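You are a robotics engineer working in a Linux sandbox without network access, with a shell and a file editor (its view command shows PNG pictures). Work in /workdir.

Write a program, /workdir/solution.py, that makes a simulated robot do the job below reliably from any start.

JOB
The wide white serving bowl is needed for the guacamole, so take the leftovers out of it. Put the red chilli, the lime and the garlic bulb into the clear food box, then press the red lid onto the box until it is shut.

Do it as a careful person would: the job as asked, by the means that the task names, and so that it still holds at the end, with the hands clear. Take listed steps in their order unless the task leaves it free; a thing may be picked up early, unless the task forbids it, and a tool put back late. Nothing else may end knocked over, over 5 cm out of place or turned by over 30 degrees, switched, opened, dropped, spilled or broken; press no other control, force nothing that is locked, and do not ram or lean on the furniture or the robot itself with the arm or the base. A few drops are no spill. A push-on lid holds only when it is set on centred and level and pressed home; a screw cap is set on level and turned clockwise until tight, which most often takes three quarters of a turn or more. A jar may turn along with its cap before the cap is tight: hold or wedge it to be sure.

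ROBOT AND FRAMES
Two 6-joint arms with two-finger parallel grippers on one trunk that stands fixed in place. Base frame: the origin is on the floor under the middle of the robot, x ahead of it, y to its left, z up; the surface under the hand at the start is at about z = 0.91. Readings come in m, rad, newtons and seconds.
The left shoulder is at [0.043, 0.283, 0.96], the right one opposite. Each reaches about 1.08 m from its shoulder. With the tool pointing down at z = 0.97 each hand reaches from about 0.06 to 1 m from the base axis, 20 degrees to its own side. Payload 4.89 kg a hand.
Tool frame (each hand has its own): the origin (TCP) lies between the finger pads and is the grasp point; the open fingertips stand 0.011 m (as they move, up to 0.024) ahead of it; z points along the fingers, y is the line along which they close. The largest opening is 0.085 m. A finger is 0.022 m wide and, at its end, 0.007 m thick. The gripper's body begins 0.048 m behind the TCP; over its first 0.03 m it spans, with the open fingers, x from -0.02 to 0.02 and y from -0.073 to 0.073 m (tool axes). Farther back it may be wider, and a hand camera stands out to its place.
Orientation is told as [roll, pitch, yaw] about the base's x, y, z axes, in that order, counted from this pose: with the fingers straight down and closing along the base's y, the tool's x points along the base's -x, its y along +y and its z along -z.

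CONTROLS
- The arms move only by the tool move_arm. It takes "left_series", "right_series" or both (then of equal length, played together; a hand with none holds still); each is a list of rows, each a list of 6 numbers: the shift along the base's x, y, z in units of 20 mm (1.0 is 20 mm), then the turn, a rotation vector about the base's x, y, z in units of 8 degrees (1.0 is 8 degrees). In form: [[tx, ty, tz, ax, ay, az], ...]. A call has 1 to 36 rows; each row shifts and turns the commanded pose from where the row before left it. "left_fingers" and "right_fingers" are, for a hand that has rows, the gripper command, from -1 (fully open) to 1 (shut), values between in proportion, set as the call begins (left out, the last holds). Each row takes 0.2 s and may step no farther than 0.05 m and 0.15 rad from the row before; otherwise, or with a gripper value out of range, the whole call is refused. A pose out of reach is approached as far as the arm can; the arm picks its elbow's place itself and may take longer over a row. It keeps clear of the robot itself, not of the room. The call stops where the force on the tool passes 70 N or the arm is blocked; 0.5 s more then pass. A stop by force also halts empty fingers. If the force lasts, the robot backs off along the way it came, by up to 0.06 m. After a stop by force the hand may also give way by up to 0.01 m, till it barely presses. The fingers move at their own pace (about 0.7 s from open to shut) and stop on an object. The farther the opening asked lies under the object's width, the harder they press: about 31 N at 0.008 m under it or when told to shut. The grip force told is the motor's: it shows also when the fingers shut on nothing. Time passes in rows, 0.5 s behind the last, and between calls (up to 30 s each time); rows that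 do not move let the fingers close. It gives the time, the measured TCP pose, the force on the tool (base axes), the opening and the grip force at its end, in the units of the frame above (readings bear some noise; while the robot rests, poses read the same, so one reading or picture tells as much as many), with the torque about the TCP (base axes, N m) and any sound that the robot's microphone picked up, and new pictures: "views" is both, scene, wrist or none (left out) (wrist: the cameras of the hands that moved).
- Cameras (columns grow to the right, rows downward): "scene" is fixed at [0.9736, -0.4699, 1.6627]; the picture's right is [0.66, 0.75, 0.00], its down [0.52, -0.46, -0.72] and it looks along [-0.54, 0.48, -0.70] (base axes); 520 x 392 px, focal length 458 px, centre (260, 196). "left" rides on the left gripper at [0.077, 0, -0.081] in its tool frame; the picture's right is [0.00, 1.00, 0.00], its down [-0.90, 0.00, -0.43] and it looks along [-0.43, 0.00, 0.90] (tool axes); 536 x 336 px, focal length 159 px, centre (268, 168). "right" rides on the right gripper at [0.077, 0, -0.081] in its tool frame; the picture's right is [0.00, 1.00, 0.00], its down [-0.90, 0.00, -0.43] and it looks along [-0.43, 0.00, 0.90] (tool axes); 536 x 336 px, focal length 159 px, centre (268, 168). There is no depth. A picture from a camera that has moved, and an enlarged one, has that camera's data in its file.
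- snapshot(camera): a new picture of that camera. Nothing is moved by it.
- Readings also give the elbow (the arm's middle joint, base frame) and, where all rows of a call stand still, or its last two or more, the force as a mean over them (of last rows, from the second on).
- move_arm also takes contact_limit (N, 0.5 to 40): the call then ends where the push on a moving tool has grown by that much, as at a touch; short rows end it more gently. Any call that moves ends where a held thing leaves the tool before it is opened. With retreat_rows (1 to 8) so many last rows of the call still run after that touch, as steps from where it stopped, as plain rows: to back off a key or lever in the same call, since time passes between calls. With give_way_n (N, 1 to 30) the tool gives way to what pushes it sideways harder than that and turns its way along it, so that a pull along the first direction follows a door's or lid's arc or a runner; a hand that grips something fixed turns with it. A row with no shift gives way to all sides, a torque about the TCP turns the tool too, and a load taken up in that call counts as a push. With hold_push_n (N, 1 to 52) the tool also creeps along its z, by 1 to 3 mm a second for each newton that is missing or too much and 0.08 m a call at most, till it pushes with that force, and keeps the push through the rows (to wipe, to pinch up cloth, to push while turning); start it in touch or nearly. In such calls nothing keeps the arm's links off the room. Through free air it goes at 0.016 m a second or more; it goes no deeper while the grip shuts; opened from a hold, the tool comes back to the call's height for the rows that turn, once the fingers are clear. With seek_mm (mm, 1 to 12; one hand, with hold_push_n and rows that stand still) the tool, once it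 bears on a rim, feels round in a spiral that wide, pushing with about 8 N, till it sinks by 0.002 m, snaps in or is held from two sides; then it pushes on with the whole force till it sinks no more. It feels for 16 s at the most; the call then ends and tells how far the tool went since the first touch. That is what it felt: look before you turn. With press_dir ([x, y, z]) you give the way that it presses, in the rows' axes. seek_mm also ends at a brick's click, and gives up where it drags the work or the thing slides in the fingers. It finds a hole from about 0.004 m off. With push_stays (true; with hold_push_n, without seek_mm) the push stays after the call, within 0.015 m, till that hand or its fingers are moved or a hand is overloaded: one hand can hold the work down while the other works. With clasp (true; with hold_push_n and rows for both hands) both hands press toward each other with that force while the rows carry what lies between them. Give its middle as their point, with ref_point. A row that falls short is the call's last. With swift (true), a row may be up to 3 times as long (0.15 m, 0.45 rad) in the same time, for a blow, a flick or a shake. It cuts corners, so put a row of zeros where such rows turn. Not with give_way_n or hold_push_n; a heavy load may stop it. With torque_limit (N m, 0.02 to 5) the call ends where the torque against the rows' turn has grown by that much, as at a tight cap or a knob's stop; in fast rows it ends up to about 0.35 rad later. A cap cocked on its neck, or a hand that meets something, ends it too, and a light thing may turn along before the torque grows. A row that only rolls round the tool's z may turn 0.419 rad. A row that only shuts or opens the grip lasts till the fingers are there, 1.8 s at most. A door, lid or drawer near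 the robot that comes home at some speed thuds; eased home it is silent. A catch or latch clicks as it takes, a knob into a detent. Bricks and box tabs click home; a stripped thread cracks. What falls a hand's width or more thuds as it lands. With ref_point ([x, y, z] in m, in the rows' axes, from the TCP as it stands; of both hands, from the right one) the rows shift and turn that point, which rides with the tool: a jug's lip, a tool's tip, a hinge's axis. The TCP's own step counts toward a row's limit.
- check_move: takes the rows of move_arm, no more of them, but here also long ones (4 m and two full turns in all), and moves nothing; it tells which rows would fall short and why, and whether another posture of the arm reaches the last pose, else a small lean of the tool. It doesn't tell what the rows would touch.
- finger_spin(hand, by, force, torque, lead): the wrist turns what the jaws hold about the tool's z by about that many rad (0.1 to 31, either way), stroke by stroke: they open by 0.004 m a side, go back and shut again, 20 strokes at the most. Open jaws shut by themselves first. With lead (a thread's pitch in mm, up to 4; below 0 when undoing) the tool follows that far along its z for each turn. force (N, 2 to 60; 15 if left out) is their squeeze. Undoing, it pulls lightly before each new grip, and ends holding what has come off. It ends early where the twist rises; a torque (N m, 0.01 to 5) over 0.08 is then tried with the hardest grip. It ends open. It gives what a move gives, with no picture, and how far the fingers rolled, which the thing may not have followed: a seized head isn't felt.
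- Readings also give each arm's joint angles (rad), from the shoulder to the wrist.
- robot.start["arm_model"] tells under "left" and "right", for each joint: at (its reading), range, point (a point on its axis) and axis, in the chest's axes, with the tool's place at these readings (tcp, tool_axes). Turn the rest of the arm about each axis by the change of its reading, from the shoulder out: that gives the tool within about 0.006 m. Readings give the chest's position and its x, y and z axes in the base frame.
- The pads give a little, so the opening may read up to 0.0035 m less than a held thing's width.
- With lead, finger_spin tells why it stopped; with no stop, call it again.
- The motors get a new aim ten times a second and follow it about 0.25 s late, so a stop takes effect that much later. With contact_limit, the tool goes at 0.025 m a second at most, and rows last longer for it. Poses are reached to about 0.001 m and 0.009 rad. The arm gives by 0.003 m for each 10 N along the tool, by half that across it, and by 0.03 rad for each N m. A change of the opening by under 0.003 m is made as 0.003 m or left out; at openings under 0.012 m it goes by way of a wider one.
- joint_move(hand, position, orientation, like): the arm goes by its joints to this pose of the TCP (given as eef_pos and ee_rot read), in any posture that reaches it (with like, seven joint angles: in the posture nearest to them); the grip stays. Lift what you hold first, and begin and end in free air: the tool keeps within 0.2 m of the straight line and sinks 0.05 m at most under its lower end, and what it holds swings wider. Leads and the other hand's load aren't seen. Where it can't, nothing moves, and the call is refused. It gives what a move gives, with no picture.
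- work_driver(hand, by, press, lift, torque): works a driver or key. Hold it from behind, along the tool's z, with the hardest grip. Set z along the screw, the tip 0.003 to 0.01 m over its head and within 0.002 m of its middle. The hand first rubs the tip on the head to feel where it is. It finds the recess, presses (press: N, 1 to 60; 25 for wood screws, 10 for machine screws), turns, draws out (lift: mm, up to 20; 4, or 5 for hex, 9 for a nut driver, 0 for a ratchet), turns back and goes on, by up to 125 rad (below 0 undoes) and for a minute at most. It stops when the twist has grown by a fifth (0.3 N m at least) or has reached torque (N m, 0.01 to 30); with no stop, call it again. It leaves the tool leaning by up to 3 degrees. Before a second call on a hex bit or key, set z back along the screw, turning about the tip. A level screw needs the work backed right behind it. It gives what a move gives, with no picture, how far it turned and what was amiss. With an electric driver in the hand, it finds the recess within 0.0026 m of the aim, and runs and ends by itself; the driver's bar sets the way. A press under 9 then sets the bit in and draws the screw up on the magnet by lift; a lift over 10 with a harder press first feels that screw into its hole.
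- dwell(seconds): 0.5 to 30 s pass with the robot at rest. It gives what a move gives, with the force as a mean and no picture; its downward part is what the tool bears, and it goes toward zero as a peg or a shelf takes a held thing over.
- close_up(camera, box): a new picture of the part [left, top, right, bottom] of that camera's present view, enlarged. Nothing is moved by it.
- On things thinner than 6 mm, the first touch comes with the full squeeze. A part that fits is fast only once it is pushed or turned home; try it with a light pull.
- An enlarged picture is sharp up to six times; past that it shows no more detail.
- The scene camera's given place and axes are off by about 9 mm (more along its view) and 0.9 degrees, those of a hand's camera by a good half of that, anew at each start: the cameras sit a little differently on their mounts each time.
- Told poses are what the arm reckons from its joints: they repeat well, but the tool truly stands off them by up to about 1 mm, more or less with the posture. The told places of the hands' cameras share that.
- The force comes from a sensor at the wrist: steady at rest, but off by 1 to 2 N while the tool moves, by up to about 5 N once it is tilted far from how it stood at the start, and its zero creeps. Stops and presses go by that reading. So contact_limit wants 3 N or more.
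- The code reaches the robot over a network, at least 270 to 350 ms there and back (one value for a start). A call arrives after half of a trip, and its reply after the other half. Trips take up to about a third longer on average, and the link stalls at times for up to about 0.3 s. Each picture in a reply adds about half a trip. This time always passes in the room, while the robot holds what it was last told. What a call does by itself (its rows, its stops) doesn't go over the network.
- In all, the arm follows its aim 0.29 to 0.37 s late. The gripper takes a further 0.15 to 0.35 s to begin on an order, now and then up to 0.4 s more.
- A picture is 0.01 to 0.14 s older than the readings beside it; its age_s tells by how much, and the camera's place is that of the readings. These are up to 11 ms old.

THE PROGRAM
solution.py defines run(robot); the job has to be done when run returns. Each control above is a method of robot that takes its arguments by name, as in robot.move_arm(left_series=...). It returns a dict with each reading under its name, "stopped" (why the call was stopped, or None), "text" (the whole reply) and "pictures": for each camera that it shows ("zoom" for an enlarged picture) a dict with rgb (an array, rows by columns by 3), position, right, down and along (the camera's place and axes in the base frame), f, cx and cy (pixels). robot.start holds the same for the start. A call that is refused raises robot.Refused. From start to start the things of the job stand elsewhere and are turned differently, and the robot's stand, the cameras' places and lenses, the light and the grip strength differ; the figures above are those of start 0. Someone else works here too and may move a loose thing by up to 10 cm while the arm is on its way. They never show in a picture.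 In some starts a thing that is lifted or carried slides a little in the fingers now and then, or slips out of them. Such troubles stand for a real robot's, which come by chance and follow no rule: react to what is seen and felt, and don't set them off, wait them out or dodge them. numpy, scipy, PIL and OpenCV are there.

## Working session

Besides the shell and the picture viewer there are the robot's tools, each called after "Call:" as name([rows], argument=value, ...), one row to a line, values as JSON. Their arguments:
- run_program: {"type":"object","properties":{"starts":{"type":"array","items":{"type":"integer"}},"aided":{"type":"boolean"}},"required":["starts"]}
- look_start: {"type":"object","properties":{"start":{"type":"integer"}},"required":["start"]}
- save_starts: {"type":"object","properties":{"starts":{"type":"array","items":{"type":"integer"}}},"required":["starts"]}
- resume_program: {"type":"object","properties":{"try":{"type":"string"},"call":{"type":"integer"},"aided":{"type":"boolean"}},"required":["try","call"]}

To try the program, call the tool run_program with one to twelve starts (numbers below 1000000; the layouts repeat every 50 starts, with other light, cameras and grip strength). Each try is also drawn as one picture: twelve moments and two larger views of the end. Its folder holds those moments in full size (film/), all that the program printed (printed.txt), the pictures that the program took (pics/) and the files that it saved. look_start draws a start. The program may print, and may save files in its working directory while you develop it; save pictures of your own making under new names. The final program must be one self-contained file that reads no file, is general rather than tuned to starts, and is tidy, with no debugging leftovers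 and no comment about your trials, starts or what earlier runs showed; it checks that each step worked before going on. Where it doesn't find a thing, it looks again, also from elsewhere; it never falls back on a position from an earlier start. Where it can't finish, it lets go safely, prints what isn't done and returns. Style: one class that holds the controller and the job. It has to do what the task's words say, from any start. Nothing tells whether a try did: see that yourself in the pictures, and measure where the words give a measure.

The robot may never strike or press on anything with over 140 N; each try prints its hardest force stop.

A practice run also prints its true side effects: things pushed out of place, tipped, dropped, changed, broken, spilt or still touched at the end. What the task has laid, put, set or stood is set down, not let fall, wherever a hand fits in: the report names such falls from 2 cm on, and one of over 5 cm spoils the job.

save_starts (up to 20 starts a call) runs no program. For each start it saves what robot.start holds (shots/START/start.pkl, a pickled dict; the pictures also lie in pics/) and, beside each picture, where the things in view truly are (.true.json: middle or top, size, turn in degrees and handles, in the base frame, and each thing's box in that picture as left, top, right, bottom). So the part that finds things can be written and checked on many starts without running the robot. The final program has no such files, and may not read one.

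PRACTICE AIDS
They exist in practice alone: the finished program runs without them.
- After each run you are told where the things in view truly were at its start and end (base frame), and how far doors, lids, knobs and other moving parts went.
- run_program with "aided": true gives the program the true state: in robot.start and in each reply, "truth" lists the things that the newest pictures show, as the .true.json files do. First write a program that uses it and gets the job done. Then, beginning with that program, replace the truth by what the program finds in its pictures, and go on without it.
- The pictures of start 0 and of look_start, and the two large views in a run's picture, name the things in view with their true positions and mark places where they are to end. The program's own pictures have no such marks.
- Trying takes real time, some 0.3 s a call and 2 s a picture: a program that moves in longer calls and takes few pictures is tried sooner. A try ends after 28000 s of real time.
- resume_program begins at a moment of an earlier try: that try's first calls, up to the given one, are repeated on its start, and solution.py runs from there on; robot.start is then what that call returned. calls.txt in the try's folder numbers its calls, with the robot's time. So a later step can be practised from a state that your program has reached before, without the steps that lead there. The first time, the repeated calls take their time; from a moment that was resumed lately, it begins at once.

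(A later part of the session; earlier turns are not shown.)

```bash
cd /workdir && sed -n 330,690p main.py
```

```text
        return self.move(hand, *goals, (position, axes), **options)

    def parking(self, hand):
        return np.array([0.42, SIDE[hand] * 0.56, COUNTER + 0.28]), self.attitude(0)

    def park(self, hand):
        position, axes = self.aim[hand]
        if norm(position - self.parking(hand)[0]) > 0.02:
            raised = np.append(position[:2], max(position[2], BOWL_RIM + 0.07))
            self.move(hand, self.leaning_pose(hand, raised, self.yaw_of(hand, position, axes)), self.parking(hand), step=0.045)

    def make_room(self, hand, position):
        """Parks the other hand if it stands near where this one is going."""
        other = "left" if hand == "right" else "right"
        if SIDE[other] * (self.aim[other][0][1] - position[1]) < 0.45:
            self.park(other)

    def handiest(self, point, preferred):
        """The preferred hand, unless only the other one can work upright at this place."""
        upright = [hand for hand in SIDE if self.reaches(hand, point, self.attitude(self.middle_yaw(hand, point)))]
        if preferred in upright:
            return preferred
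        return upright[0] if upright else min(SIDE, key=lambda hand: norm(point - self.base[hand]))

    # ------------------------------------------------------------------ cameras

    def view(self, camera, picture, mount=None):
        """A picture with its camera's pose, corrected for the error of the mount."""
        mount = self.mount[camera] if mount is None else mount
        axes = Rotation.from_matrix(np.column_stack([picture["right"], picture["down"], picture["along"]])).as_matrix()
        return Record(camera=camera, rgb=picture["rgb"], f=picture["f"], centre=np.array([picture["cx"], picture["cy"]]),
                      origin=picture["position"] + axes @ mount[:3], axes=axes @ self.turn(mount[3:]))

    @staticmethod
    def project(view, points):
        local = (points - view.origin) @ view.axes
        return view.centre + view.f * local[..., :2] / np.maximum(local[..., 2:], 1e-3)

    def rays(self, view, pixels):
        flat = (pixels - view.centre) / view.f
        return self.unit(np.concatenate([flat, np.ones_like(flat[..., :1])], -1) @ view.axes.T)

    def on_plane(self, view, pixels, height):
        rays = self.rays(view, pixels)
        return view.origin + rays * (height - view.origin[2]) / rays[..., 2:]

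    @staticmethod
    def sample(image, pixels):
        pixels = (pixels - 0.5).astype(np.float32)
        return cv2.remap(image, pixels[..., 0], pixels[..., 1], cv2.INTER_LINEAR)

    @staticmethod
    def grid(area, spacing, height):
        x, y = np.meshgrid(np.arange(*area[:2], spacing), np.arange(*area[2:], spacing), indexing="ij")
        return np.stack([x, y, np.full_like(x, height)], -1)

    @staticmethod
    def colours(rgb, blur):
        """Redness, yellowness and brightness as logarithms, which shade leaves the first two of unchanged."""
        logs = np.log(cv2.GaussianBlur(rgb.astype(np.float32), (0, 0), blur) + 6)
        return logs[..., 0] - logs[..., 1], logs[..., :2].mean(-1) - logs[..., 2], logs.mean(-1)

    def snapshot(self, hand):
        return self.robot.snapshot(camera=hand)["pictures"][hand]

    def close_up(self, hand, point, radius):
        """An enlarged view of what lies within `radius` of a point."""
        whole = self.robot.start["pictures"][hand]
        size = np.array(whole["rgb"].shape[1::-1])
        position, axes = self.pose(hand)
        camera = Record(origin=position + axes @ CAMERA_ON_TOOL, axes=axes @ self.camera_axes[hand], f=whole["f"], centre=size / 2)
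        pixels = self.project(camera, point + self.outline(radius, radius, radius, 0.02)[0])
        low, high = np.clip(pixels.min(0), 0, size), np.clip(pixels.max(0), 0, size)
        half = size / 2 * np.clip(((high - low) / size).max(), 1 / 6, 1)
        middle = np.clip((low + high) / 2, half, size - half)
        if half[0] > 0.42 * size[0]:
            return self.view(hand, self.snapshot(hand))
        reply = self.robot.close_up(camera=hand, box=[*(middle - half).tolist(), *(middle + half).tolist()])
        return self.view(hand, reply["pictures"]["zoom"])

    def look_down(self, hand, point, height, yaw=None, **options):
        """Brings the hand's camera over a point, by the least turn and lean that the arm's reach allows."""
        point = np.append(point[:2], height)
        now = self.yaw_of(hand, *self.aim[hand])
        middle = self.middle_yaw(hand, point)
        yaws = [np.clip(now, middle - 2.3, middle + 2.3) if yaw is None else yaw, *(middle + np.linspace(-2.3, 2.3, 11))]
        poses = [self.leaning_pose(hand, point, choice, CLEAR_SIGHT) for choice in yaws]
        costs = [abs(choice - yaws[0]) + 8 * np.arccos(min(1, -axes[2, 2])) for choice, (_, axes) in zip(yaws, poses)]
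        return self.travel(hand, *poses[int(np.argmin(costs))], **options)

    def counter_texture(self, view, grid):
        """The fine pattern of the bare counter, seen from straight above, and where it is to be seen."""
        rgb = self.sample(view.rgb.astype(np.float32), self.project(view, grid))
        red, yellow, bright = self.colours(rgb, 1.5)
        tone = self.tone[view.camera]
        bare = (abs(red - tone.red) < 0.09) & (abs(yellow - tone.yellow) < 0.19) & (bright > tone.bright - 0.55)
        bare = cv2.erode(bare.astype(np.float32), np.ones((7, 7)))
        grey = np.log(rgb + 6).mean(-1)
        level = cv2.GaussianBlur(grey * bare, (0, 0), 4) / (cv2.GaussianBlur(bare, (0, 0), 4) + 1e-4)
        return np.clip(cv2.GaussianBlur(grey, (0, 0), 0.8) - level, -0.08, 0.08) * bare, bare

    @staticmethod
    def match_patches(first, second, reach, half=14):
        """Rows of (cell in the first texture, matching cell in the second), to a fraction of a cell."""
        covered, edge, pairs = cv2.blur(first[1] * second[1], (2 * half + 1,) * 2), half + reach, []
        for i, j in product(*(range(edge, size - edge, half) for size in covered.shape)):
            if covered[i, j] < 0.9:
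                continue
            fit = cv2.matchTemplate(second[0][i - edge:i + edge + 1, j - edge:j + edge + 1],
                                    first[0][i - half:i + half + 1, j - half:j + half + 1], cv2.TM_CCOEFF_NORMED)
            a, b = np.unravel_index(fit.argmax(), fit.shape)
            if fit[a, b] < 0.55 or not (0 < a < 2 * reach and 0 < b < 2 * reach):
                continue
            before, after = fit[[a - 1, a], [b, b - 1]], fit[[a + 1, a], [b, b + 1]]
            bend = 2 * fit[a, b] - before - after
            if bend.min() > 0.03:
                pairs.append([(i, j), (i + a - reach, j + b - reach) + (after - before) / bend / 2])
        return np.array(pairs).reshape(-1, 2, 2)

    def calibrate(self, hand, pictures):
        """Finds how the camera sits on its mount, so that the counter's pattern coincides in all pictures."""
        x, y, _ = np.mean([picture["position"] for picture in pictures], 0)
        spacing = 0.0015
        grid = self.grid((x - 0.25, x + 0.4, y - 0.35, y + 0.35), spacing, COUNTER)
        views = [self.view(hand, picture) for picture in pictures]
        red, yellow, bright = self.colours(np.vstack([self.sample(view.rgb, self.project(view, grid)) for view in views]), 1.5)
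        beige = (bright > 3.9) & (yellow > np.percentile(yellow[bright > 3.9], 60) - 0.15) & (red < 0.4)
        self.tone[hand] = Record(red=np.median(red[beige]), yellow=np.median(yellow[beige]), bright=np.median(bright[beige]))
        for reach, scale in ((15, 0.001), (4, 0.0004), (3, 0.0003)):
            views = [self.view(hand, picture) for picture in pictures]
            textures = [self.counter_texture(view, grid) for view in views]
            links = []
            for a, b in combinations(range(len(views)), 2):
                points = grid[0, 0] + np.pad(self.match_patches(textures[a], textures[b], reach) * spacing, ((0, 0), (0, 0), (0, 1)))
                links.append((a, self.project(views[a], points[:, 0]), b, self.project(views[b], points[:, 1])))

            def misfit(mount):
                seen = [self.view(hand, picture, mount) for picture in pictures]
                gaps = [self.on_plane(seen[a], at_a, COUNTER) - self.on_plane(seen[b], at_b, COUNTER) for a, at_a, b, at_b in links]
                return np.append(np.vstack(gaps)[:, :2], 0.02 * mount)

            for loss in ("soft_l1", "cauchy"):
                result = least_squares(misfit, self.mount[hand], loss=loss, f_scale=scale, x_scale=0.01)
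                self.mount[hand] = result.x
        return len(result.fun) > 400 and np.median(abs(result.fun)) < 0.0006

    # ------------------------------------------------------------------ finding the box, the bowl and the lid

    def contrast(self, name, view):
        """An image that rises where one leaves the thing, and where that image can be trusted."""
        red, yellow, bright = self.colours(view.rgb, 0.7)
        tone = self.tone[view.camera]
        if name == "lid":
            rgb = cv2.GaussianBlur(view.rgb.astype(np.float32), (0, 0), 0.6)
            image, usable = (rgb[..., 1] - rgb[..., 0]) / (rgb.sum(-1) + 15) * 0.8, rgb.max(-1) > 0.3 * np.exp(tone.bright)
        else:
            image, usable = yellow, (bright > tone.bright - 1.1) & (red < tone.red + 0.42) & (red > tone.red - 0.25)
        return image, cv2.erode(usable.astype(np.float32), np.ones((3, 3)))

    def search(self, name, views, area, height=None):
        """The place and turn within `area` where the thing's outline best meets the edges in the views."""
        spacing, shape = 0.003, SHAPES[name]
        points, normals = self.outline(*shape.outline)
        half = int(np.abs(points).max() * 1.15 / spacing) + 1
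        height = shape.z if height is None else height
        grid = self.grid(np.array(area) + half * spacing * np.array([-1, 1, -1, 1]), spacing, height + shape.levels[-1][1] / 2)
        field, count = 0, 0
        for view in views:
            image, usable = (self.sample(layer, self.project(view, grid)) for layer in self.contrast(name, view))
            usable = cv2.erode((usable > 0.99).astype(np.float32), np.ones((3, 3)))
            slope = np.stack(np.gradient(cv2.GaussianBlur(image, (0, 0), 0.8)), -1)
            field = field + slope / np.sqrt((slope ** 2).sum(-1, keepdims=True) + 0.012 ** 2) * usable[..., None]
            count = count + usable
        field /= np.maximum(count, max(1, len(views) / 3))[..., None]
        best = Record(score=-1)
        for yaw in np.radians([0] if name == "bowl" else np.arange(0, 180, 4)):
            axes = self.turn(yaw * UP)
            kernel = np.zeros((2 * half + 1, 2 * half + 1, 2), np.float32)
            np.add.at(kernel, tuple(np.round((points @ axes.T)[:, :2].T / spacing).astype(int) + half), (normals @ axes.T)[:, :2] / len(points))
            scores = sum(cv2.filter2D(field[..., k], -1, kernel[..., k]) for k in (0, 1))[half:-half, half:-half]
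            i, j = np.unravel_index(scores.argmax(), scores.shape)
            if scores[i, j] > best.score:
                best = Record(score=scores[i, j], position=np.append(grid[i + half, j + half, :2], height), axes=axes)
        return best

    def trace_edges(self, name, view, layers, position, axes, reach):
        """Looks for the thing's edge across its expected silhouette."""
        points, normals = self.outline(*SHAPES[name].outline)
        levels = np.stack([points - inset * normals + height * UP for inset, height in SHAPES[name].levels])
        sights = self.unit(levels @ axes.T + position - view.origin)
        outward, tangent = normals @ axes.T, np.cross(UP, normals) @ axes.T
        across = np.cross(tangent, sights[0])
        across *= np.sign((across * outward).sum(-1, keepdims=True))
        model = levels[(sights * across).sum(-1).argmax(0), np.arange(len(points))]
        world = model @ axes.T + position
        pixels = self.project(view, world)
        along = self.project(view, world + 0.001 * tangent) - pixels
        normal = self.unit(along[:, ::-1] * (1, -1))
        normal *= np.sign((normal * (self.project(view, world + 0.001 * across) - pixels)).sum(-1, keepdims=True))
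        scale = norm(world - view.origin, axis=1) / view.f
        width = round(2 * max(1.5, 0.0007 / np.median(scale)))
        span = int(2 * max(reach / np.median(scale), 2)) + width
        steps = np.arange(-span, span + 1) / 2
        lines = pixels[:, None] + steps[:, None] * normal[:, None]
        profile = np.mean([self.sample(layers[0], lines + k * along[:, None]) for k in np.linspace(-1, 1, 5)], 0)
        usable = cv2.erode((self.sample(layers[1], lines) > 0.99).astype(np.uint8), np.ones((1, 2 * width + 1))) > 0
        usable[:, :width] = usable[:, -width:] = False
        rise = np.where(usable, cv2.filter2D(profile, -1, np.sign(np.arange(-width, width + 1.0))[None] / width), -1)
        peak = np.clip(rise.argmax(1), 1, len(steps) - 2)
        before, top, after = (rise[np.arange(len(points)), peak + k] for k in (-1, 0, 1))
        found = (top > 0.045) & (before > -1) & (after > -1)
        offset = steps[peak] + (after - before) / np.maximum(2 * top - before - after, 1e-6) / 4
        return Record(view=view, model=model[found], pixels=(pixels + offset[:, None] * normal)[found], normal=normal[found],
                      scale=scale[found], facing=normals[found], in_sight=usable[:, span].sum())

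    def fit_outline(self, name, views, start, free=(0, 1, 5), stiffness=0.02):
        """Refines a pose on the silhouette, in the `free` ones of its three shifts and three turns."""
        layers = [self.contrast(name, view) for view in views]
        free, change = list(free), np.zeros(len(free))

        def moved(values):
            full = np.zeros(6)
            full[free] = values
            return start.position + full[:3], self.turn(full[3:]) @ start.axes

        def misfit(values):
            position, axes = moved(values)
            gaps = [((edge.pixels - self.project(edge.view, edge.model @ axes.T + position)) * edge.normal).sum(-1) * edge.scale for edge in edges]
            return np.concatenate([*gaps, values * stiffness])

        for reach in (0.008, 0.005, 0.003, 0.0015):
            edges = [self.trace_edges(name, view, layer, *moved(change), reach) for view, layer in zip(views, layers)]
            result = least_squares(misfit, change, loss="cauchy", f_scale=reach / 5, x_scale=0.01)
            change = result.x
        facing = np.vstack([edge.facing for edge in edges])[abs(result.fun[:-len(free)]) < (0.002 if name == "bowl" else 0.001), :2]
        share = len(facing) / max(1, sum(edge.in_sight for edge in edges))
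        position, axes = moved(change)
        sure = share > 0.55 and len(facing) > 50 and np.linalg.eigvalsh(facing.T @ facing)[0] > 10
        return Record(position=position, axes=axes, share=share, count=len(facing), sure=sure)

    def rough_lid(self, view):
        """The lid's pose in any attitude, roughly, from the outline of the largest red patch."""
        red, _, bright = self.colours(view.rgb, 1.0)
        tone, best = self.tone[view.camera], Record(error=np.inf)
        mask = cv2.morphologyEx((red > tone.red + 0.5).astype(np.uint8), cv2.MORPH_OPEN, self.disc(7))
        hiding = cv2.dilate(((bright < tone.bright - 1.5) & (mask == 0)).astype(np.uint8), self.disc(9), borderType=cv2.BORDER_CONSTANT, borderValue=1)
        for contour in sorted(cv2.findContours(mask, cv2.RETR_EXTERNAL, cv2.CHAIN_APPROX_NONE)[0], key=cv2.contourArea)[-1:]:
            pixels = contour[::len(contour) // 150 + 1, 0]
            pixels = pixels[hiding[pixels[:, 1], pixels[:, 0]] == 0] + 0.5
            if len(pixels) < 30:
                break
            flat, rays = self.on_plane(view, pixels, COUNTER + 0.04), self.rays(view, pixels)
            yaw = self.heading(np.linalg.svd(flat - flat.mean(0), full_matrices=False)[2][0])

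            def placed(values):
                return Record(position=values[:3], axes=self.turn(values[5] * UP) @ self.turn(np.append(values[3:5], 0)))

            def misfit(values):
                lid = placed(values)
                normal = lid.axes[:, 2]
                return self.outward("lid", view.origin + rays * (((lid.position - view.origin) @ normal + 0.009) / (rays @ normal))[:, None], lid)

            for tilt in ((0, 0), (0.7, 0), (-0.7, 0), (0, 0.4), (0, -0.4)):
                result = least_squares(misfit, [*flat.mean(0), *tilt, yaw], loss="soft_l1", f_scale=0.002, x_scale=[0.01] * 3 + [0.2] * 3, max_nfev=40)
                if result.cost < best.error and COUNTER - 0.015 < result.x[2] < BOWL_RIM + 0.02:
                    best = placed(result.x)
                    best.error = result.cost
        return best if np.isfinite(best.error) else None

    def fits(self, name, view, area):
        """Yields poses that the thing may have in the view. The lid need not lie flat on the counter."""
        old = self.things.get(name)
        if old is not None and abs(old.position[2] - SHAPES[name].z) < 1e-6:
            yield self.fit_outline(name, [view], old)
        yield self.fit_outline(name, [view], self.search(name, [view], area))
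        for start in (old, self.rough_lid(view)) if name == "lid" else ():
            if start is not None:
                found = self.fit_outline(name, [view], start, range(6))
                if found.position[2] < COUNTER + 0.004:
                    found = self.fit_outline(name, [view], self.laid_flat(name, found))
                yield found

    def detect(self, name, view, area=WORK_AREA):
        """Updates a thing's pose if the view shows it within the area."""
        best = Record(share=0)
        for found in self.fits(name, view, area):
            if found.sure and found.share > best.share:
                best = found
            if best.share > 0.85:
                break
        if best.share:
            self.update(name, best)
        return best.share > 0

    def measure(self, name, view, reach=0.05):
        """Updates a thing's pose if the view shows it near where it was."""
        x, y, _ = self.things[name].position
        return self.detect(name, view, (x - reach, x + reach, y - reach, y + reach))

    def agrees(self, name, view):
        """Whether the edges in a view lie where the thing is believed to be, even if they are too few to measure it by."""
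        known = self.things[name]
        found = self.fit_outline(name, [view], known)
        return found.share > 0.7 and found.count > 40 and self.apart((found.position, found.axes), (known.position, known.axes)) < 0.004

    def trusts(self, place, confirmed):
        """Judges a last look at a place. What is missed there twice, and found there in between, is only hard to see."""
        missed_before, self.missed_at = self.missed_at, np.zeros(3) if confirmed else place
        return confirmed or norm(place - missed_before) < 0.006

    def is_in_place(self, name, hand, tolerance):
        """Takes a last look at a thing from where the hand is; tells whether it is still where it was."""
        before = self.things[name].position
        view = self.close_up(hand, before, 0.1)
        seen = self.measure(name, view) or self.agrees(name, view)
        return self.trusts(before, seen and norm((self.things[name].position - before)[:2]) < tolerance)

    def update(self, name, found):
        """Notes a new pose, with the same end ahead as before; what lies in a vessel goes with it."""
        old = self.things.get(name)
        if old is not None:
            if old.axes[:, 0] @ found.axes[:, 0] < 0:
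                found.axes = found.axes @ self.turn(np.pi * UP)
            for key, food in self.foods.items():
                if self.vessel_at(food.centre) == name:
                    self.foods[key] = self.carried(self.within(food, old.position, old.axes), found.position, found.axes)
        self.things[name] = found

    def survey(self, first=None):
        """Yields views of the whole counter from one place after another."""
        places = [(0.55, 0.0), (0.55, 0.27), (0.55, -0.27), (0.75, 0.2), (0.75, -0.2), (0.42, 0.15), (0.42, -0.15), (0.6, 0.48), (0.6, -0.48)]
        for x, y in places if first is None else [first[:2], *places]:
            hand = "left" if y >= 0 else "right"
            self.look_down(hand, np.array([x, y]), COUNTER + 0.32, yaw=0)
            yield self.view(hand, self.snapshot(hand))

    def locate(self, name, hand):
        """Measures a thing from above, looking round for it if it is not where it was; gives the view."""
        others = self.survey()
        while True:
            for looks_left in (2, 1, 0) if name in self.things else ():
                place = self.things[name].position
                self.look_down(hand, place, max(place[2] + 0.18, BOWL_RIM + 0.13))
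                view = self.close_up(hand, place, SHAPES[name].outline[0] + 0.02)
                if self.measure(name, view):
                    if norm((self.things[name].position - place)[:2]) < 0.02 or not looks_left:
                        return view
                elif not self.detect(name, self.view(hand, self.snapshot(hand))):
                    break
            if not any(self.detect(name, view) for view in others):
                raise RuntimeError(f"the {name} was not found")

    # ------------------------------------------------------------------ finding the foods

    def facing_view(self, view, point, radius):
        """The view redrawn as if aimed straight at a point, at a fixed scale there."""
        along = self.unit(point - view.origin)
        right = self.unit(np.cross(view.axes[:, 1], along))
        half = int(radius / FOOD_PIXEL)
        aimed = Record(camera=view.camera, origin=view.origin, axes=np.column_stack([right, np.cross(along, right), along]),
                       f=norm(point - view.origin) / FOOD_PIXEL, centre=np.array([half, half], float))
```

```bash
cd /workdir && sed -n 690,1050p main.py
```

```text
                       f=norm(point - view.origin) / FOOD_PIXEL, centre=np.array([half, half], float))
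        pixels = np.stack(np.meshgrid(*[np.arange(2 * half) + 0.5] * 2), -1)
        aimed.rgb = self.sample(view.rgb, self.project(view, view.origin + self.rays(aimed, pixels)))
        return aimed

    def food_blobs(self, name, view, ground):
        """Outlines of the patches that have the food's colour, and a mask of what may hide a part of them.

        The pale garlic is redder than the bowl, pinker than the box and less yellow than the counter.
        """
        tone = self.tone[view.camera]
        red, yellow, bright = (layer - level for layer, level in zip(self.colours(view.rgb, 1.0), (tone.red, tone.yellow, tone.bright)))
        masks = {"chilli": red > 0.5, "lime": (red < -0.1) & (0.5 * yellow - 0.75 * red > 0.08)}
        hiding = bright < -1.5
        for other, mask in masks.items():
            hiding = (hiding & ~mask) if other == name else (hiding | mask)
        if name not in masks:
            pink = red - 0.3 * yellow
            hiding |= (red < -0.2) | (bright < -1.2) | (pink > 0.13)
            layers = [(red if ground == "bowl" else np.clip(pink, -0.03, 0.06)) + 0.02 * bright]
            layers += [-0.2 * np.minimum(yellow, 0)] * (ground == "counter")
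            outlines = [outline for layer in layers for outline in self.round_patches(layer, hiding)]
            insides = [cv2.fillPoly(np.zeros(pink.shape, np.uint8), [outline], 1) > 0 for outline in outlines]
            least_pink = 0.013 if ground == "counter" else 0.018
            return [outline for outline, inside in zip(outlines, insides) if inside.sum() * FOOD_PIXEL ** 2 > 0.0011
                    and np.median(pink[inside]) > least_pink and np.median(yellow[inside]) < -0.07], hiding
        mask = binary_fill_holes(masks[name]).astype(np.uint8)
        mask = cv2.morphologyEx(mask, cv2.MORPH_OPEN, self.disc(3 if name == "chilli" else 21))
        contours = cv2.findContours(mask, cv2.RETR_EXTERNAL, cv2.CHAIN_APPROX_NONE)[0]
        return [contour[:, 0] for contour in contours if 0.0004 < cv2.contourArea(contour) * FOOD_PIXEL ** 2 < 0.0045], hiding

    @staticmethod
    def disc(size):
        return cv2.getStructuringElement(cv2.MORPH_ELLIPSE, (size, size))

    def round_patches(self, layer, hiding):
        """Outlines of the patches of the garlic's size in which a layer is higher than round about."""
        usable = cv2.erode((~hiding).astype(np.float32), self.disc(5))
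        layer = cv2.GaussianBlur(layer * usable, (0, 0), 2) / (cv2.GaussianBlur(usable, (0, 0), 2) + 1e-4)
        radius = RADIUS["garlic bulb"] / FOOD_PIXEL
        span = np.arange(-int(1.45 * radius), int(1.45 * radius) + 1)
        distance = np.hypot(*np.meshgrid(span, span)) / radius
        means = []
        for zone, least in ((distance < 0.85, 0.5), ((distance > 1.12) & (distance < 1.45), 0.25)):
            share, total = (cv2.filter2D(image, -1, zone / zone.sum(), borderType=cv2.BORDER_CONSTANT) for image in (usable, layer * usable))
            means.append(np.where(share > least, total / (share + 1e-6), np.nan))
        score = np.nan_to_num(means[0] - means[1])
        rows, columns = np.indices(score.shape)
        outlines = []
        while score.max() > 0.012 and len(outlines) < 3:
            i, j = np.unravel_index(score.argmax(), score.shape)
            distance = np.hypot(rows - i, columns - j) / radius
            mask = (layer > (means[0][i, j] + means[1][i, j]) / 2) & (usable > 0) & (distance < 1.4)
            contours = cv2.findContours(cv2.morphologyEx(mask.astype(np.uint8), cv2.MORPH_OPEN, self.disc(25)), cv2.RETR_EXTERNAL, cv2.CHAIN_APPROX_NONE)[0]
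            outlines += [contour[:, 0] for contour in sorted(contours, key=cv2.contourArea)[-1:]]
            score[distance < 1.2] = 0
        return outlines

    def fit_food(self, name, origin, rays, free, start, expected):
        """Fits the food's balls to rays along its outline, of which the `free` ones graze it and the others may hit it.

        The food is taken to rest on what is under it or, if `start` is its expected pose, to be near that.
        """
        shown = FOODS[name][:, 0] < CHILLI_RED_END - 0.004
        side = self.unit(np.cross(UP, start.axis))

        def placed(values):
            return Record(centre=values[:3], axis=self.unit(start.axis + values[3] * side + values[4] * UP), bow=start.bow + values[5] * side)

        def gaps(food):
            centres, radii = self.balls(name, food)
            if name == "chilli":
                radii = radii * (1 - CHILLI_FLATNESS * min(1, (np.cross(food.bow, rays[0]) ** 2).sum()))
            distances = (norm(np.cross(centres[shown] - origin, rays[:, None]), axis=-1) - radii[shown]).min(1)
            return np.where(free, distances, np.maximum(distances, 0))

        def misfit(values):
            food = placed(values)
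            if expected:
                prior = [*(0.6 * (food.centre - start.centre)), *(0.01 * (food.axis - start.axis))]
            else:
                prior = [food.centre[2] - self.resting_height(name, food.centre), 0.025 * food.axis[2], 1e-4 * values[3]]
            if name == "chilli" and not expected:
                level = origin + rays * (food.centre[2] - origin[2]) / rays[:, 2:]
                prior.append(0.005 * np.tanh((((level - food.centre) @ food.axis).max() - CHILLI_RED_END) / 0.01))
            prior += [0.0003 * values[5], 0.02 * max(0, norm(food.bow) - 1.1)]
            distances = gaps(food)
            return np.append(np.sign(distances) * 0.0015 * np.sqrt(np.log1p((distances / 0.0015) ** 2)), 1.2 * np.array(prior))

        food = placed(least_squares(misfit, np.append(start.centre, [0, 0, 0]), x_scale=[0.01, 0.01, 0.01, 0.3, 0.3, 1], max_nfev=40).x)
        food.error = np.minimum(abs(gaps(food)), 0.005).sum() / free.sum()
        return food

    def spot(self, name, view, point, radius, expected=None):
        """The food's pose if the view shows it within `radius` of a point, else None."""
        view = self.facing_view(view, point, radius + HALF_LENGTH[name] + 0.02)
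        vessel = self.vessel_at(point)
        outlines, hiding = self.food_blobs(name, view, vessel or ("counter" if point[2] < BOX_RIM else "air"))
        hiding = cv2.dilate(hiding.astype(np.uint8), self.disc(11)) > 0
        found = []
        for outline in outlines:
            pixels = outline[np.linspace(0, len(outline) - 1, 90).astype(int)]
            free = ~hiding[pixels[:, 1], pixels[:, 0]]
            if free.mean() < max(0.3, 70 / len(outline)) * min(1, radius / 0.025):
                continue
            flat = self.on_plane(view, pixels + 0.5, point[2])
            flat = self.on_plane(view, pixels + 0.5, self.resting_height(name, flat.mean(0)))
            axis = np.linalg.svd(flat - flat.mean(0), full_matrices=False)[2][0]
            bows = (-0.6, 0.6) if name == "chilli" else (0,)
            starts = [Record(centre=flat.mean(0) + 0.008 * way, axis=way, bow=bow * np.cross(UP, way)) for way in (axis, -axis) for bow in bows]
            for start in starts if expected is None else [expected]:
                found.append(self.fit_food(name, view.origin, self.rays(view, pixels + 0.5), free, start, expected is not None))
        found = [food for food in found if food.error < (0.003 if name == "garlic bulb" else 0.0024)
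                 and norm(self.on_plane(view, self.project(view, food.centre), point[2]) - point) < radius]
        if expected is None:
            places = (vessel, None) if vessel == "box" else (vessel,)
            found = [food for food in found if self.vessel_at(food.centre) in places
                     and -0.008 < food.centre[2] - self.resting_height(name, food.centre) < 0.05]
        return min(found, key=lambda food: food.error, default=None)

    def note_foods(self, vessel, hand):
        """Notes the foods that the camera sees in a vessel."""
        middle = np.append(self.things[vessel].position[:2], COUNTER + 0.025)
        view = self.close_up(hand, middle, 0.095)
        seen = {name: self.spot(name, view, middle, 0.085) for name in FOODS if self.held is None or name != self.held.name}
        seen = {name: food for name, food in seen.items() if food is not None and self.vessel_at(food.centre) == vessel}
        self.foods.update(seen)
        return seen

    def inspect(self, vessel, hand):
        self.locate(vessel, hand)
        return self.note_foods(vessel, hand)

    def find_food(self, name, first, set_down=False):
        """Looks for a food in the vessels, beginning with `first`, then on the counter, then all over again from other sides.

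        A food that has just been set down in the box and is in neither vessel's picture lies hidden where it was put.
        """
        last = self.foods.pop(name, None)
        for turn in (0, 1.3):
            for vessel in sorted(INSIDES, key=lambda vessel: vessel != first):
                self.inspect(vessel, "left")
                if name not in self.foods and turn:
                    middle = self.middle_yaw("left", self.things[vessel].position)
                    yaw = self.yaw_of("left", *self.aim["left"])
                    self.look_down("left", self.things[vessel].position, BOWL_RIM + 0.13, yaw - np.copysign(turn, yaw - middle))
                    self.note_foods(vessel, "left")
                if name in self.foods:
                    return
            if not set_down and self.search_counter(name, last and last.centre):
                return
        if not set_down:
            raise RuntimeError(f"the {name} was not found")
        self.foods[name] = last

    def search_counter(self, name, lost_at):
        """Looks over the open counter, first where the food was last, and confirms each find from close above."""
        for view in self.survey(lost_at):
            under = np.append(view.origin[:2], COUNTER + 0.02)
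            for offset in product((-0.13, 0, 0.13), (-0.13, 0, 0.13), (0,)):
                food = None if self.vessel_at(under + offset) == "bowl" else self.spot(name, view, under + offset, 0.13)
                if food is not None:
                    hand = self.handiest(food.centre, view.camera)
                    self.look_down(hand, food.centre, BOWL_RIM + 0.13)
                    food = self.spot(name, self.close_up(hand, food.centre, 0.09), food.centre, 0.04)
                if food is not None:
                    self.foods[name] = food
                    return True
        return False

    # ------------------------------------------------------------------ handling the foods

    @staticmethod
    def tilts(*degrees):
        """Level rotation vectors of these sizes in many directions, and no tilt at all."""
        return [np.zeros(3)] + [np.radians(size) * np.array([np.cos(way), np.sin(way), 0])
                                for size in degrees for way in np.arange(0, 2 * np.pi, np.pi / (4 if size < 20 else 6))]

    @staticmethod
    def extent(name, food, way):
        """How far a food's body reaches from its middle line in a direction."""
        return (FOODS[name][:, 2] + (name != "chilli") * FOODS[name][:, 0] * (food.axis @ way)).max()

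    @staticmethod
    def point_on(name, food, along):
        return food.centre + along * food.axis + np.interp(along, *FOODS[name].T[:2]) * food.bow

    def room_at(self, name, position, axes, width, opening):
        """The least clearance of the hand as it comes down round a food and closes on it, or the reverse."""
        points = np.vstack([self.hand_points(width), *(self.hand_points(opening) - back * UP for back in (0, 0.012, 0.024))])
        return self.clearance(points @ axes.T + position + 0.003 * UP, self.vessel_at(position), name).min()

    def can_approach(self, hand, position, axes):
        return all(self.reaches(hand, position - back * axes[:, 2], axes) for back in (0, APPROACH))

    def plan_grasp(self, name, hand):
        """The grasp within reach that keeps the hand clearest of the vessel and the other foods."""
        food = self.foods[name]
        thin, ahead = name == "chilli", self.heading(food.axis)
        if thin:
            turns, tilts = (0, np.pi), np.radians([*product((0, -7, 7, -15, 15), (0, -10, 10, -20, 20, -30, 30), (0,))])
            holds = [*product((0.004, 0.012, 0.019, 0.026), (0,), (0.01, 0.016))]
        else:
            turns, tilts = np.arange(0, 2 * np.pi, np.pi / 12), self.tilts(8, 16, 28)
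            holds = [*product((0,), (0, -0.0035, 0.0035), (0.013, 0.024))]
        best = Record(score=-np.inf)
        for turn, tilt in product(turns, tilts):
            axes = self.attitude(ahead + turn, self.turn(ahead * UP) @ tilt)
            width = 2 * self.extent(name, food, axes[:, 1])
            awkward = 0.004 * norm(tilt) + 0.25 * width + 0.012 * thin * norm(tilt)
            awkward += 0.0003 * abs(self.yaw_of(hand, food.centre, axes) - self.middle_yaw(hand, food.centre))
            for along, aside, spare in holds:
                position = self.point_on(name, food, along) + axes @ (aside, 0, GRASP_DEPTH[name] - self.tip_ahead(width))
                score, opening = 0.1 * spare - 0.08 * abs(along - 0.024) - 0.3 * abs(aside) - awkward, min(width + spare, MAX_OPENING)
                if score + GRASP_ROOM > best.score and self.can_approach(hand, position, axes):
                    room = self.room_at(name, position, axes, width, opening)
                    if score + min(room, GRASP_ROOM) > best.score:
                        best = Record(score=score + min(room, GRASP_ROOM), position=position, axes=axes, opening=opening, width=width, room=room)
        if not np.isfinite(best.score):
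            raise RuntimeError(f"the {name} is out of reach")
        return best

    def squeeze(self, name, hand, width):
        """Closes the fingers in steps until they press hard enough; tells whether something of this width is between them."""
        steps, enough = SQUEEZES[name]
        for step in steps:
            self.set_fingers(hand, width + step)
            if self.grip_force(hand) < enough:
                self.move(hand, self.aim[hand])
            if self.grip_force(hand) >= enough:
                break
        return self.grip_force(hand) > 2

    def pick(self, name, hand, grasp):
        """Takes a food up, after a last look that it has not moved; tells whether it is in the hand."""
        food, position, axes, back = self.foods[name], grasp.position, grasp.axes, APPROACH * grasp.axes[:, 2]
        self.travel(hand, position - back, axes, opening=grasp.opening)
        seen = self.spot(name, self.close_up(hand, food.centre, 0.08), food.centre, 0.012, food)
        if not self.trusts(food.centre, seen is not None):
            return False
        if self.move(hand, (position - back, axes), (position - back / 8, axes), step=0.005, touch=4):
            self.move(hand, (position, axes), step=0.0015, touch=3)
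        if (position - self.pose(hand)[0]) @ axes[:, 2] < 0.005:
            if self.squeeze(name, hand, grasp.width):
                self.held = Record(name=name, hand=hand, pose=self.within(food, *self.pose(hand)), taken_at=self.aim[hand])
                self.shift(hand, -back, step=0.012)
                if self.still_holding():
                    return True
            self.set_fingers(hand, grasp.opening)
        self.move(hand, (position - back, axes), step=0.012)
        return False

    def set_aside(self, wanted, hand):
        """Moves a food that crowds another round the bowl's axis, so that it comes to rest as it did before."""
        point = self.point_on(wanted, self.foods[wanted], 0.024 * (wanted == "chilli"))
        grasps = {name: self.plan_grasp(name, hand) for name, food in self.foods.items() if name != wanted and self.vessel_at(food.centre) == "bowl"}
        name = max(grasps, key=lambda name: min(grasps[name].room, GRASP_ROOM) - 0.25 * (norm(self.foods[name].centre - point) - RADIUS[name]))
        centre, grasp = self.foods[name].centre, grasps[name]
        middle, best = self.things["bowl"].position, Record(score=-np.inf)
        for angle in np.radians(np.arange(50, 311, 10)):
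            spin = self.turn(angle * UP)
            position, place = (middle + spin @ (spot - middle) for spot in (grasp.position, centre))
            room = min(self.room_at(name, position, spin @ grasp.axes, grasp.width, grasp.width + RELEASE_GAP), self.food_clearance(place, name) - RADIUS[name])
            score = norm(place - point) + 6 * min(room, 0.002)
            if score > best.score and self.can_approach(hand, position, spin @ grasp.axes):
                best = Record(score=score, spin=spin)
        if not np.isfinite(best.score) or not self.pick(name, hand, grasp):
            return
        position, axes = self.held.taken_at
        position, axes = middle + best.spin @ (position - middle), best.spin @ axes
        self.move(hand, (position - APPROACH * axes[:, 2], axes))
        if self.still_holding():
            self.move(hand, (position - 0.002 * UP, axes), step=0.005, touch=3)
            self.release()
            self.move(hand, (position - APPROACH * axes[:, 2], axes), step=0.012)

    def release(self):
        if self.still_holding():
            self.set_fingers(self.held.hand, self.opening(self.held.hand) + RELEASE_GAP)
        self.held = None

    def let_go(self):
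        """Sets whatever is held down again where it was taken."""
        if self.still_holding():
            hand, (position, axes) = self.held.hand, self.held.taken_at
            if self.held.name == "lid":
                place = self.room_for_lid(self.lid_in_hand(position, axes))
                position, axes = self.tool_for(self.held.grip, place)
                self.carry_lid(place)
            else:
                self.travel(hand, *self.reachable(hand, position - APPROACH * axes[:, 2], axes))
        if self.still_holding():
            self.move(hand, (position - 0.003 * UP, axes), step=0.005, touch=3)
            self.release()
            self.shift(hand, -0.04 * axes[:, 2], step=0.012)

    def still_holding(self):
        """Checks the grip, and notes where the hand is in case the load has left it."""
        held = self.held
        if held is None:
            return False
        if held.name in FOODS:
            self.foods[held.name] = self.carried(held.pose, *self.pose(held.hand))
        else:
            self.things["lid"] = self.lid_in_hand(*self.pose(held.hand))
        if self.grip_force(held.hand) < 0.5 or self.opening(held.hand) < 0.006:
            self.held = None
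        return self.held is not None

    def relief(self, ignore, margin):
        """A function that tells how low a rigid set of points can come over places in the box, keeping a margin sideways."""
        x, y, _ = self.things["box"].position
        grid = self.grid((x - 0.16, x + 0.16, y - 0.16, y + 0.16), 0.001, 0)
        heights = np.where(self.outward("bowl", grid) < 0.008, BOWL_RIM, np.interp(self.outward("box", grid) + margin, *INSIDES["box"].T))
        for name, food in self.foods.items():
            for centre, radius in zip(*self.balls(name, food)) if name != ignore else ():
                inside = (radius + margin / 2) ** 2 - ((grid - centre)[..., :2] ** 2).sum(-1)
                heights = np.where(inside > 0, np.maximum(heights, centre[2] + np.sqrt(abs(inside))), heights)

        def lowest(points, places):
            cells = np.round((places[:, None, :2] + points[:, :2] - grid[0, 0, :2]) / 0.001).astype(int).clip(0, min(heights.shape) - 1)
            return (heights[cells[..., 0], cells[..., 1]] - points[:, 2]).max(1)

        return lowest

    def underside(self, name, food):
        """Points on the lower half of a food, from its middle."""
        centres, radii = self.balls(name, food)
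        dips, ways = ((0.1, 0.8), 4) if name == "chilli" else ((0, 0.3, 0.6, 0.9, 1.2), 14)
        rays = [(np.cos(dip) * np.cos(way), np.cos(dip) * np.sin(way), -np.sin(dip))
                for dip in dips for way in self.heading(food.axis) + np.arange(ways) * 2 * np.pi / ways] + [(0, 0, -1)]
        return (centres[::2, None] + radii[::2, None, None] * np.array(rays)).reshape(-1, 3) - food.centre

    def worth(self, name, food, offsets):
        """How well places in the box suit a food: the chilli belongs with its back to a side, the lime at the chilli's thick end."""
        along, across = self.things["box"].axes.T[:2]
        if name == "chilli":
            return 1.5 * np.minimum(offsets @ across * np.copysign(1, food.bow @ across), 0.008)
        if name == "lime" and "chilli" in self.foods:
            toward_stem = offsets @ self.foods["chilli"].axis
            return 0.15 * toward_stem + 3 * np.minimum(toward_stem - 0.012, 0)
        return 0.1 * abs(offsets @ along)

    def plan_release(self):
        """Where and how to set the held food down: lowest in the box, flat on its floor, and leaving room for what follows."""
        held, box = self.held, self.things["box"]
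        name, thin = held.name, held.name == "chilli"
        opening = self.opening(held.hand) + RELEASE_GAP
        hand_points = self.hand_points(opening) - held.pose.centre
        lowest, snug = self.relief(name, 0.003), self.relief(name, 0.001)
        local = self.grid((-0.004, 0.005, -0.016, 0.017) if thin else (-0.044, 0.045, -0.012, 0.013), 0.002, 0).reshape(-1, 3)
        places = box.position + local @ box.axes.T
        turns = [-self.heading(TOOL_DOWN @ held.pose.axis)] if thin else np.pi / 2 + np.radians([0, -15, 15, -30, 30])
        best = Record(cost=np.inf)
        for turn, flip, tilt in product(turns, (0, np.pi), self.tilts(8, 16, 24, 34)):
            axes = self.attitude(self.heading(box.axes[:, 0]) + turn + flip, box.axes @ tilt)
            food = self.carried(held.pose, 0, axes)
            food_points = self.underside(name, food)
            resting = snug(food_points, places)
            heights = np.maximum(lowest(hand_points @ axes.T, places) + 0.002, resting)
            fall, perch = (level + food_points[:, 2].min() - BOX_FLOOR for level in (heights, resting))
```

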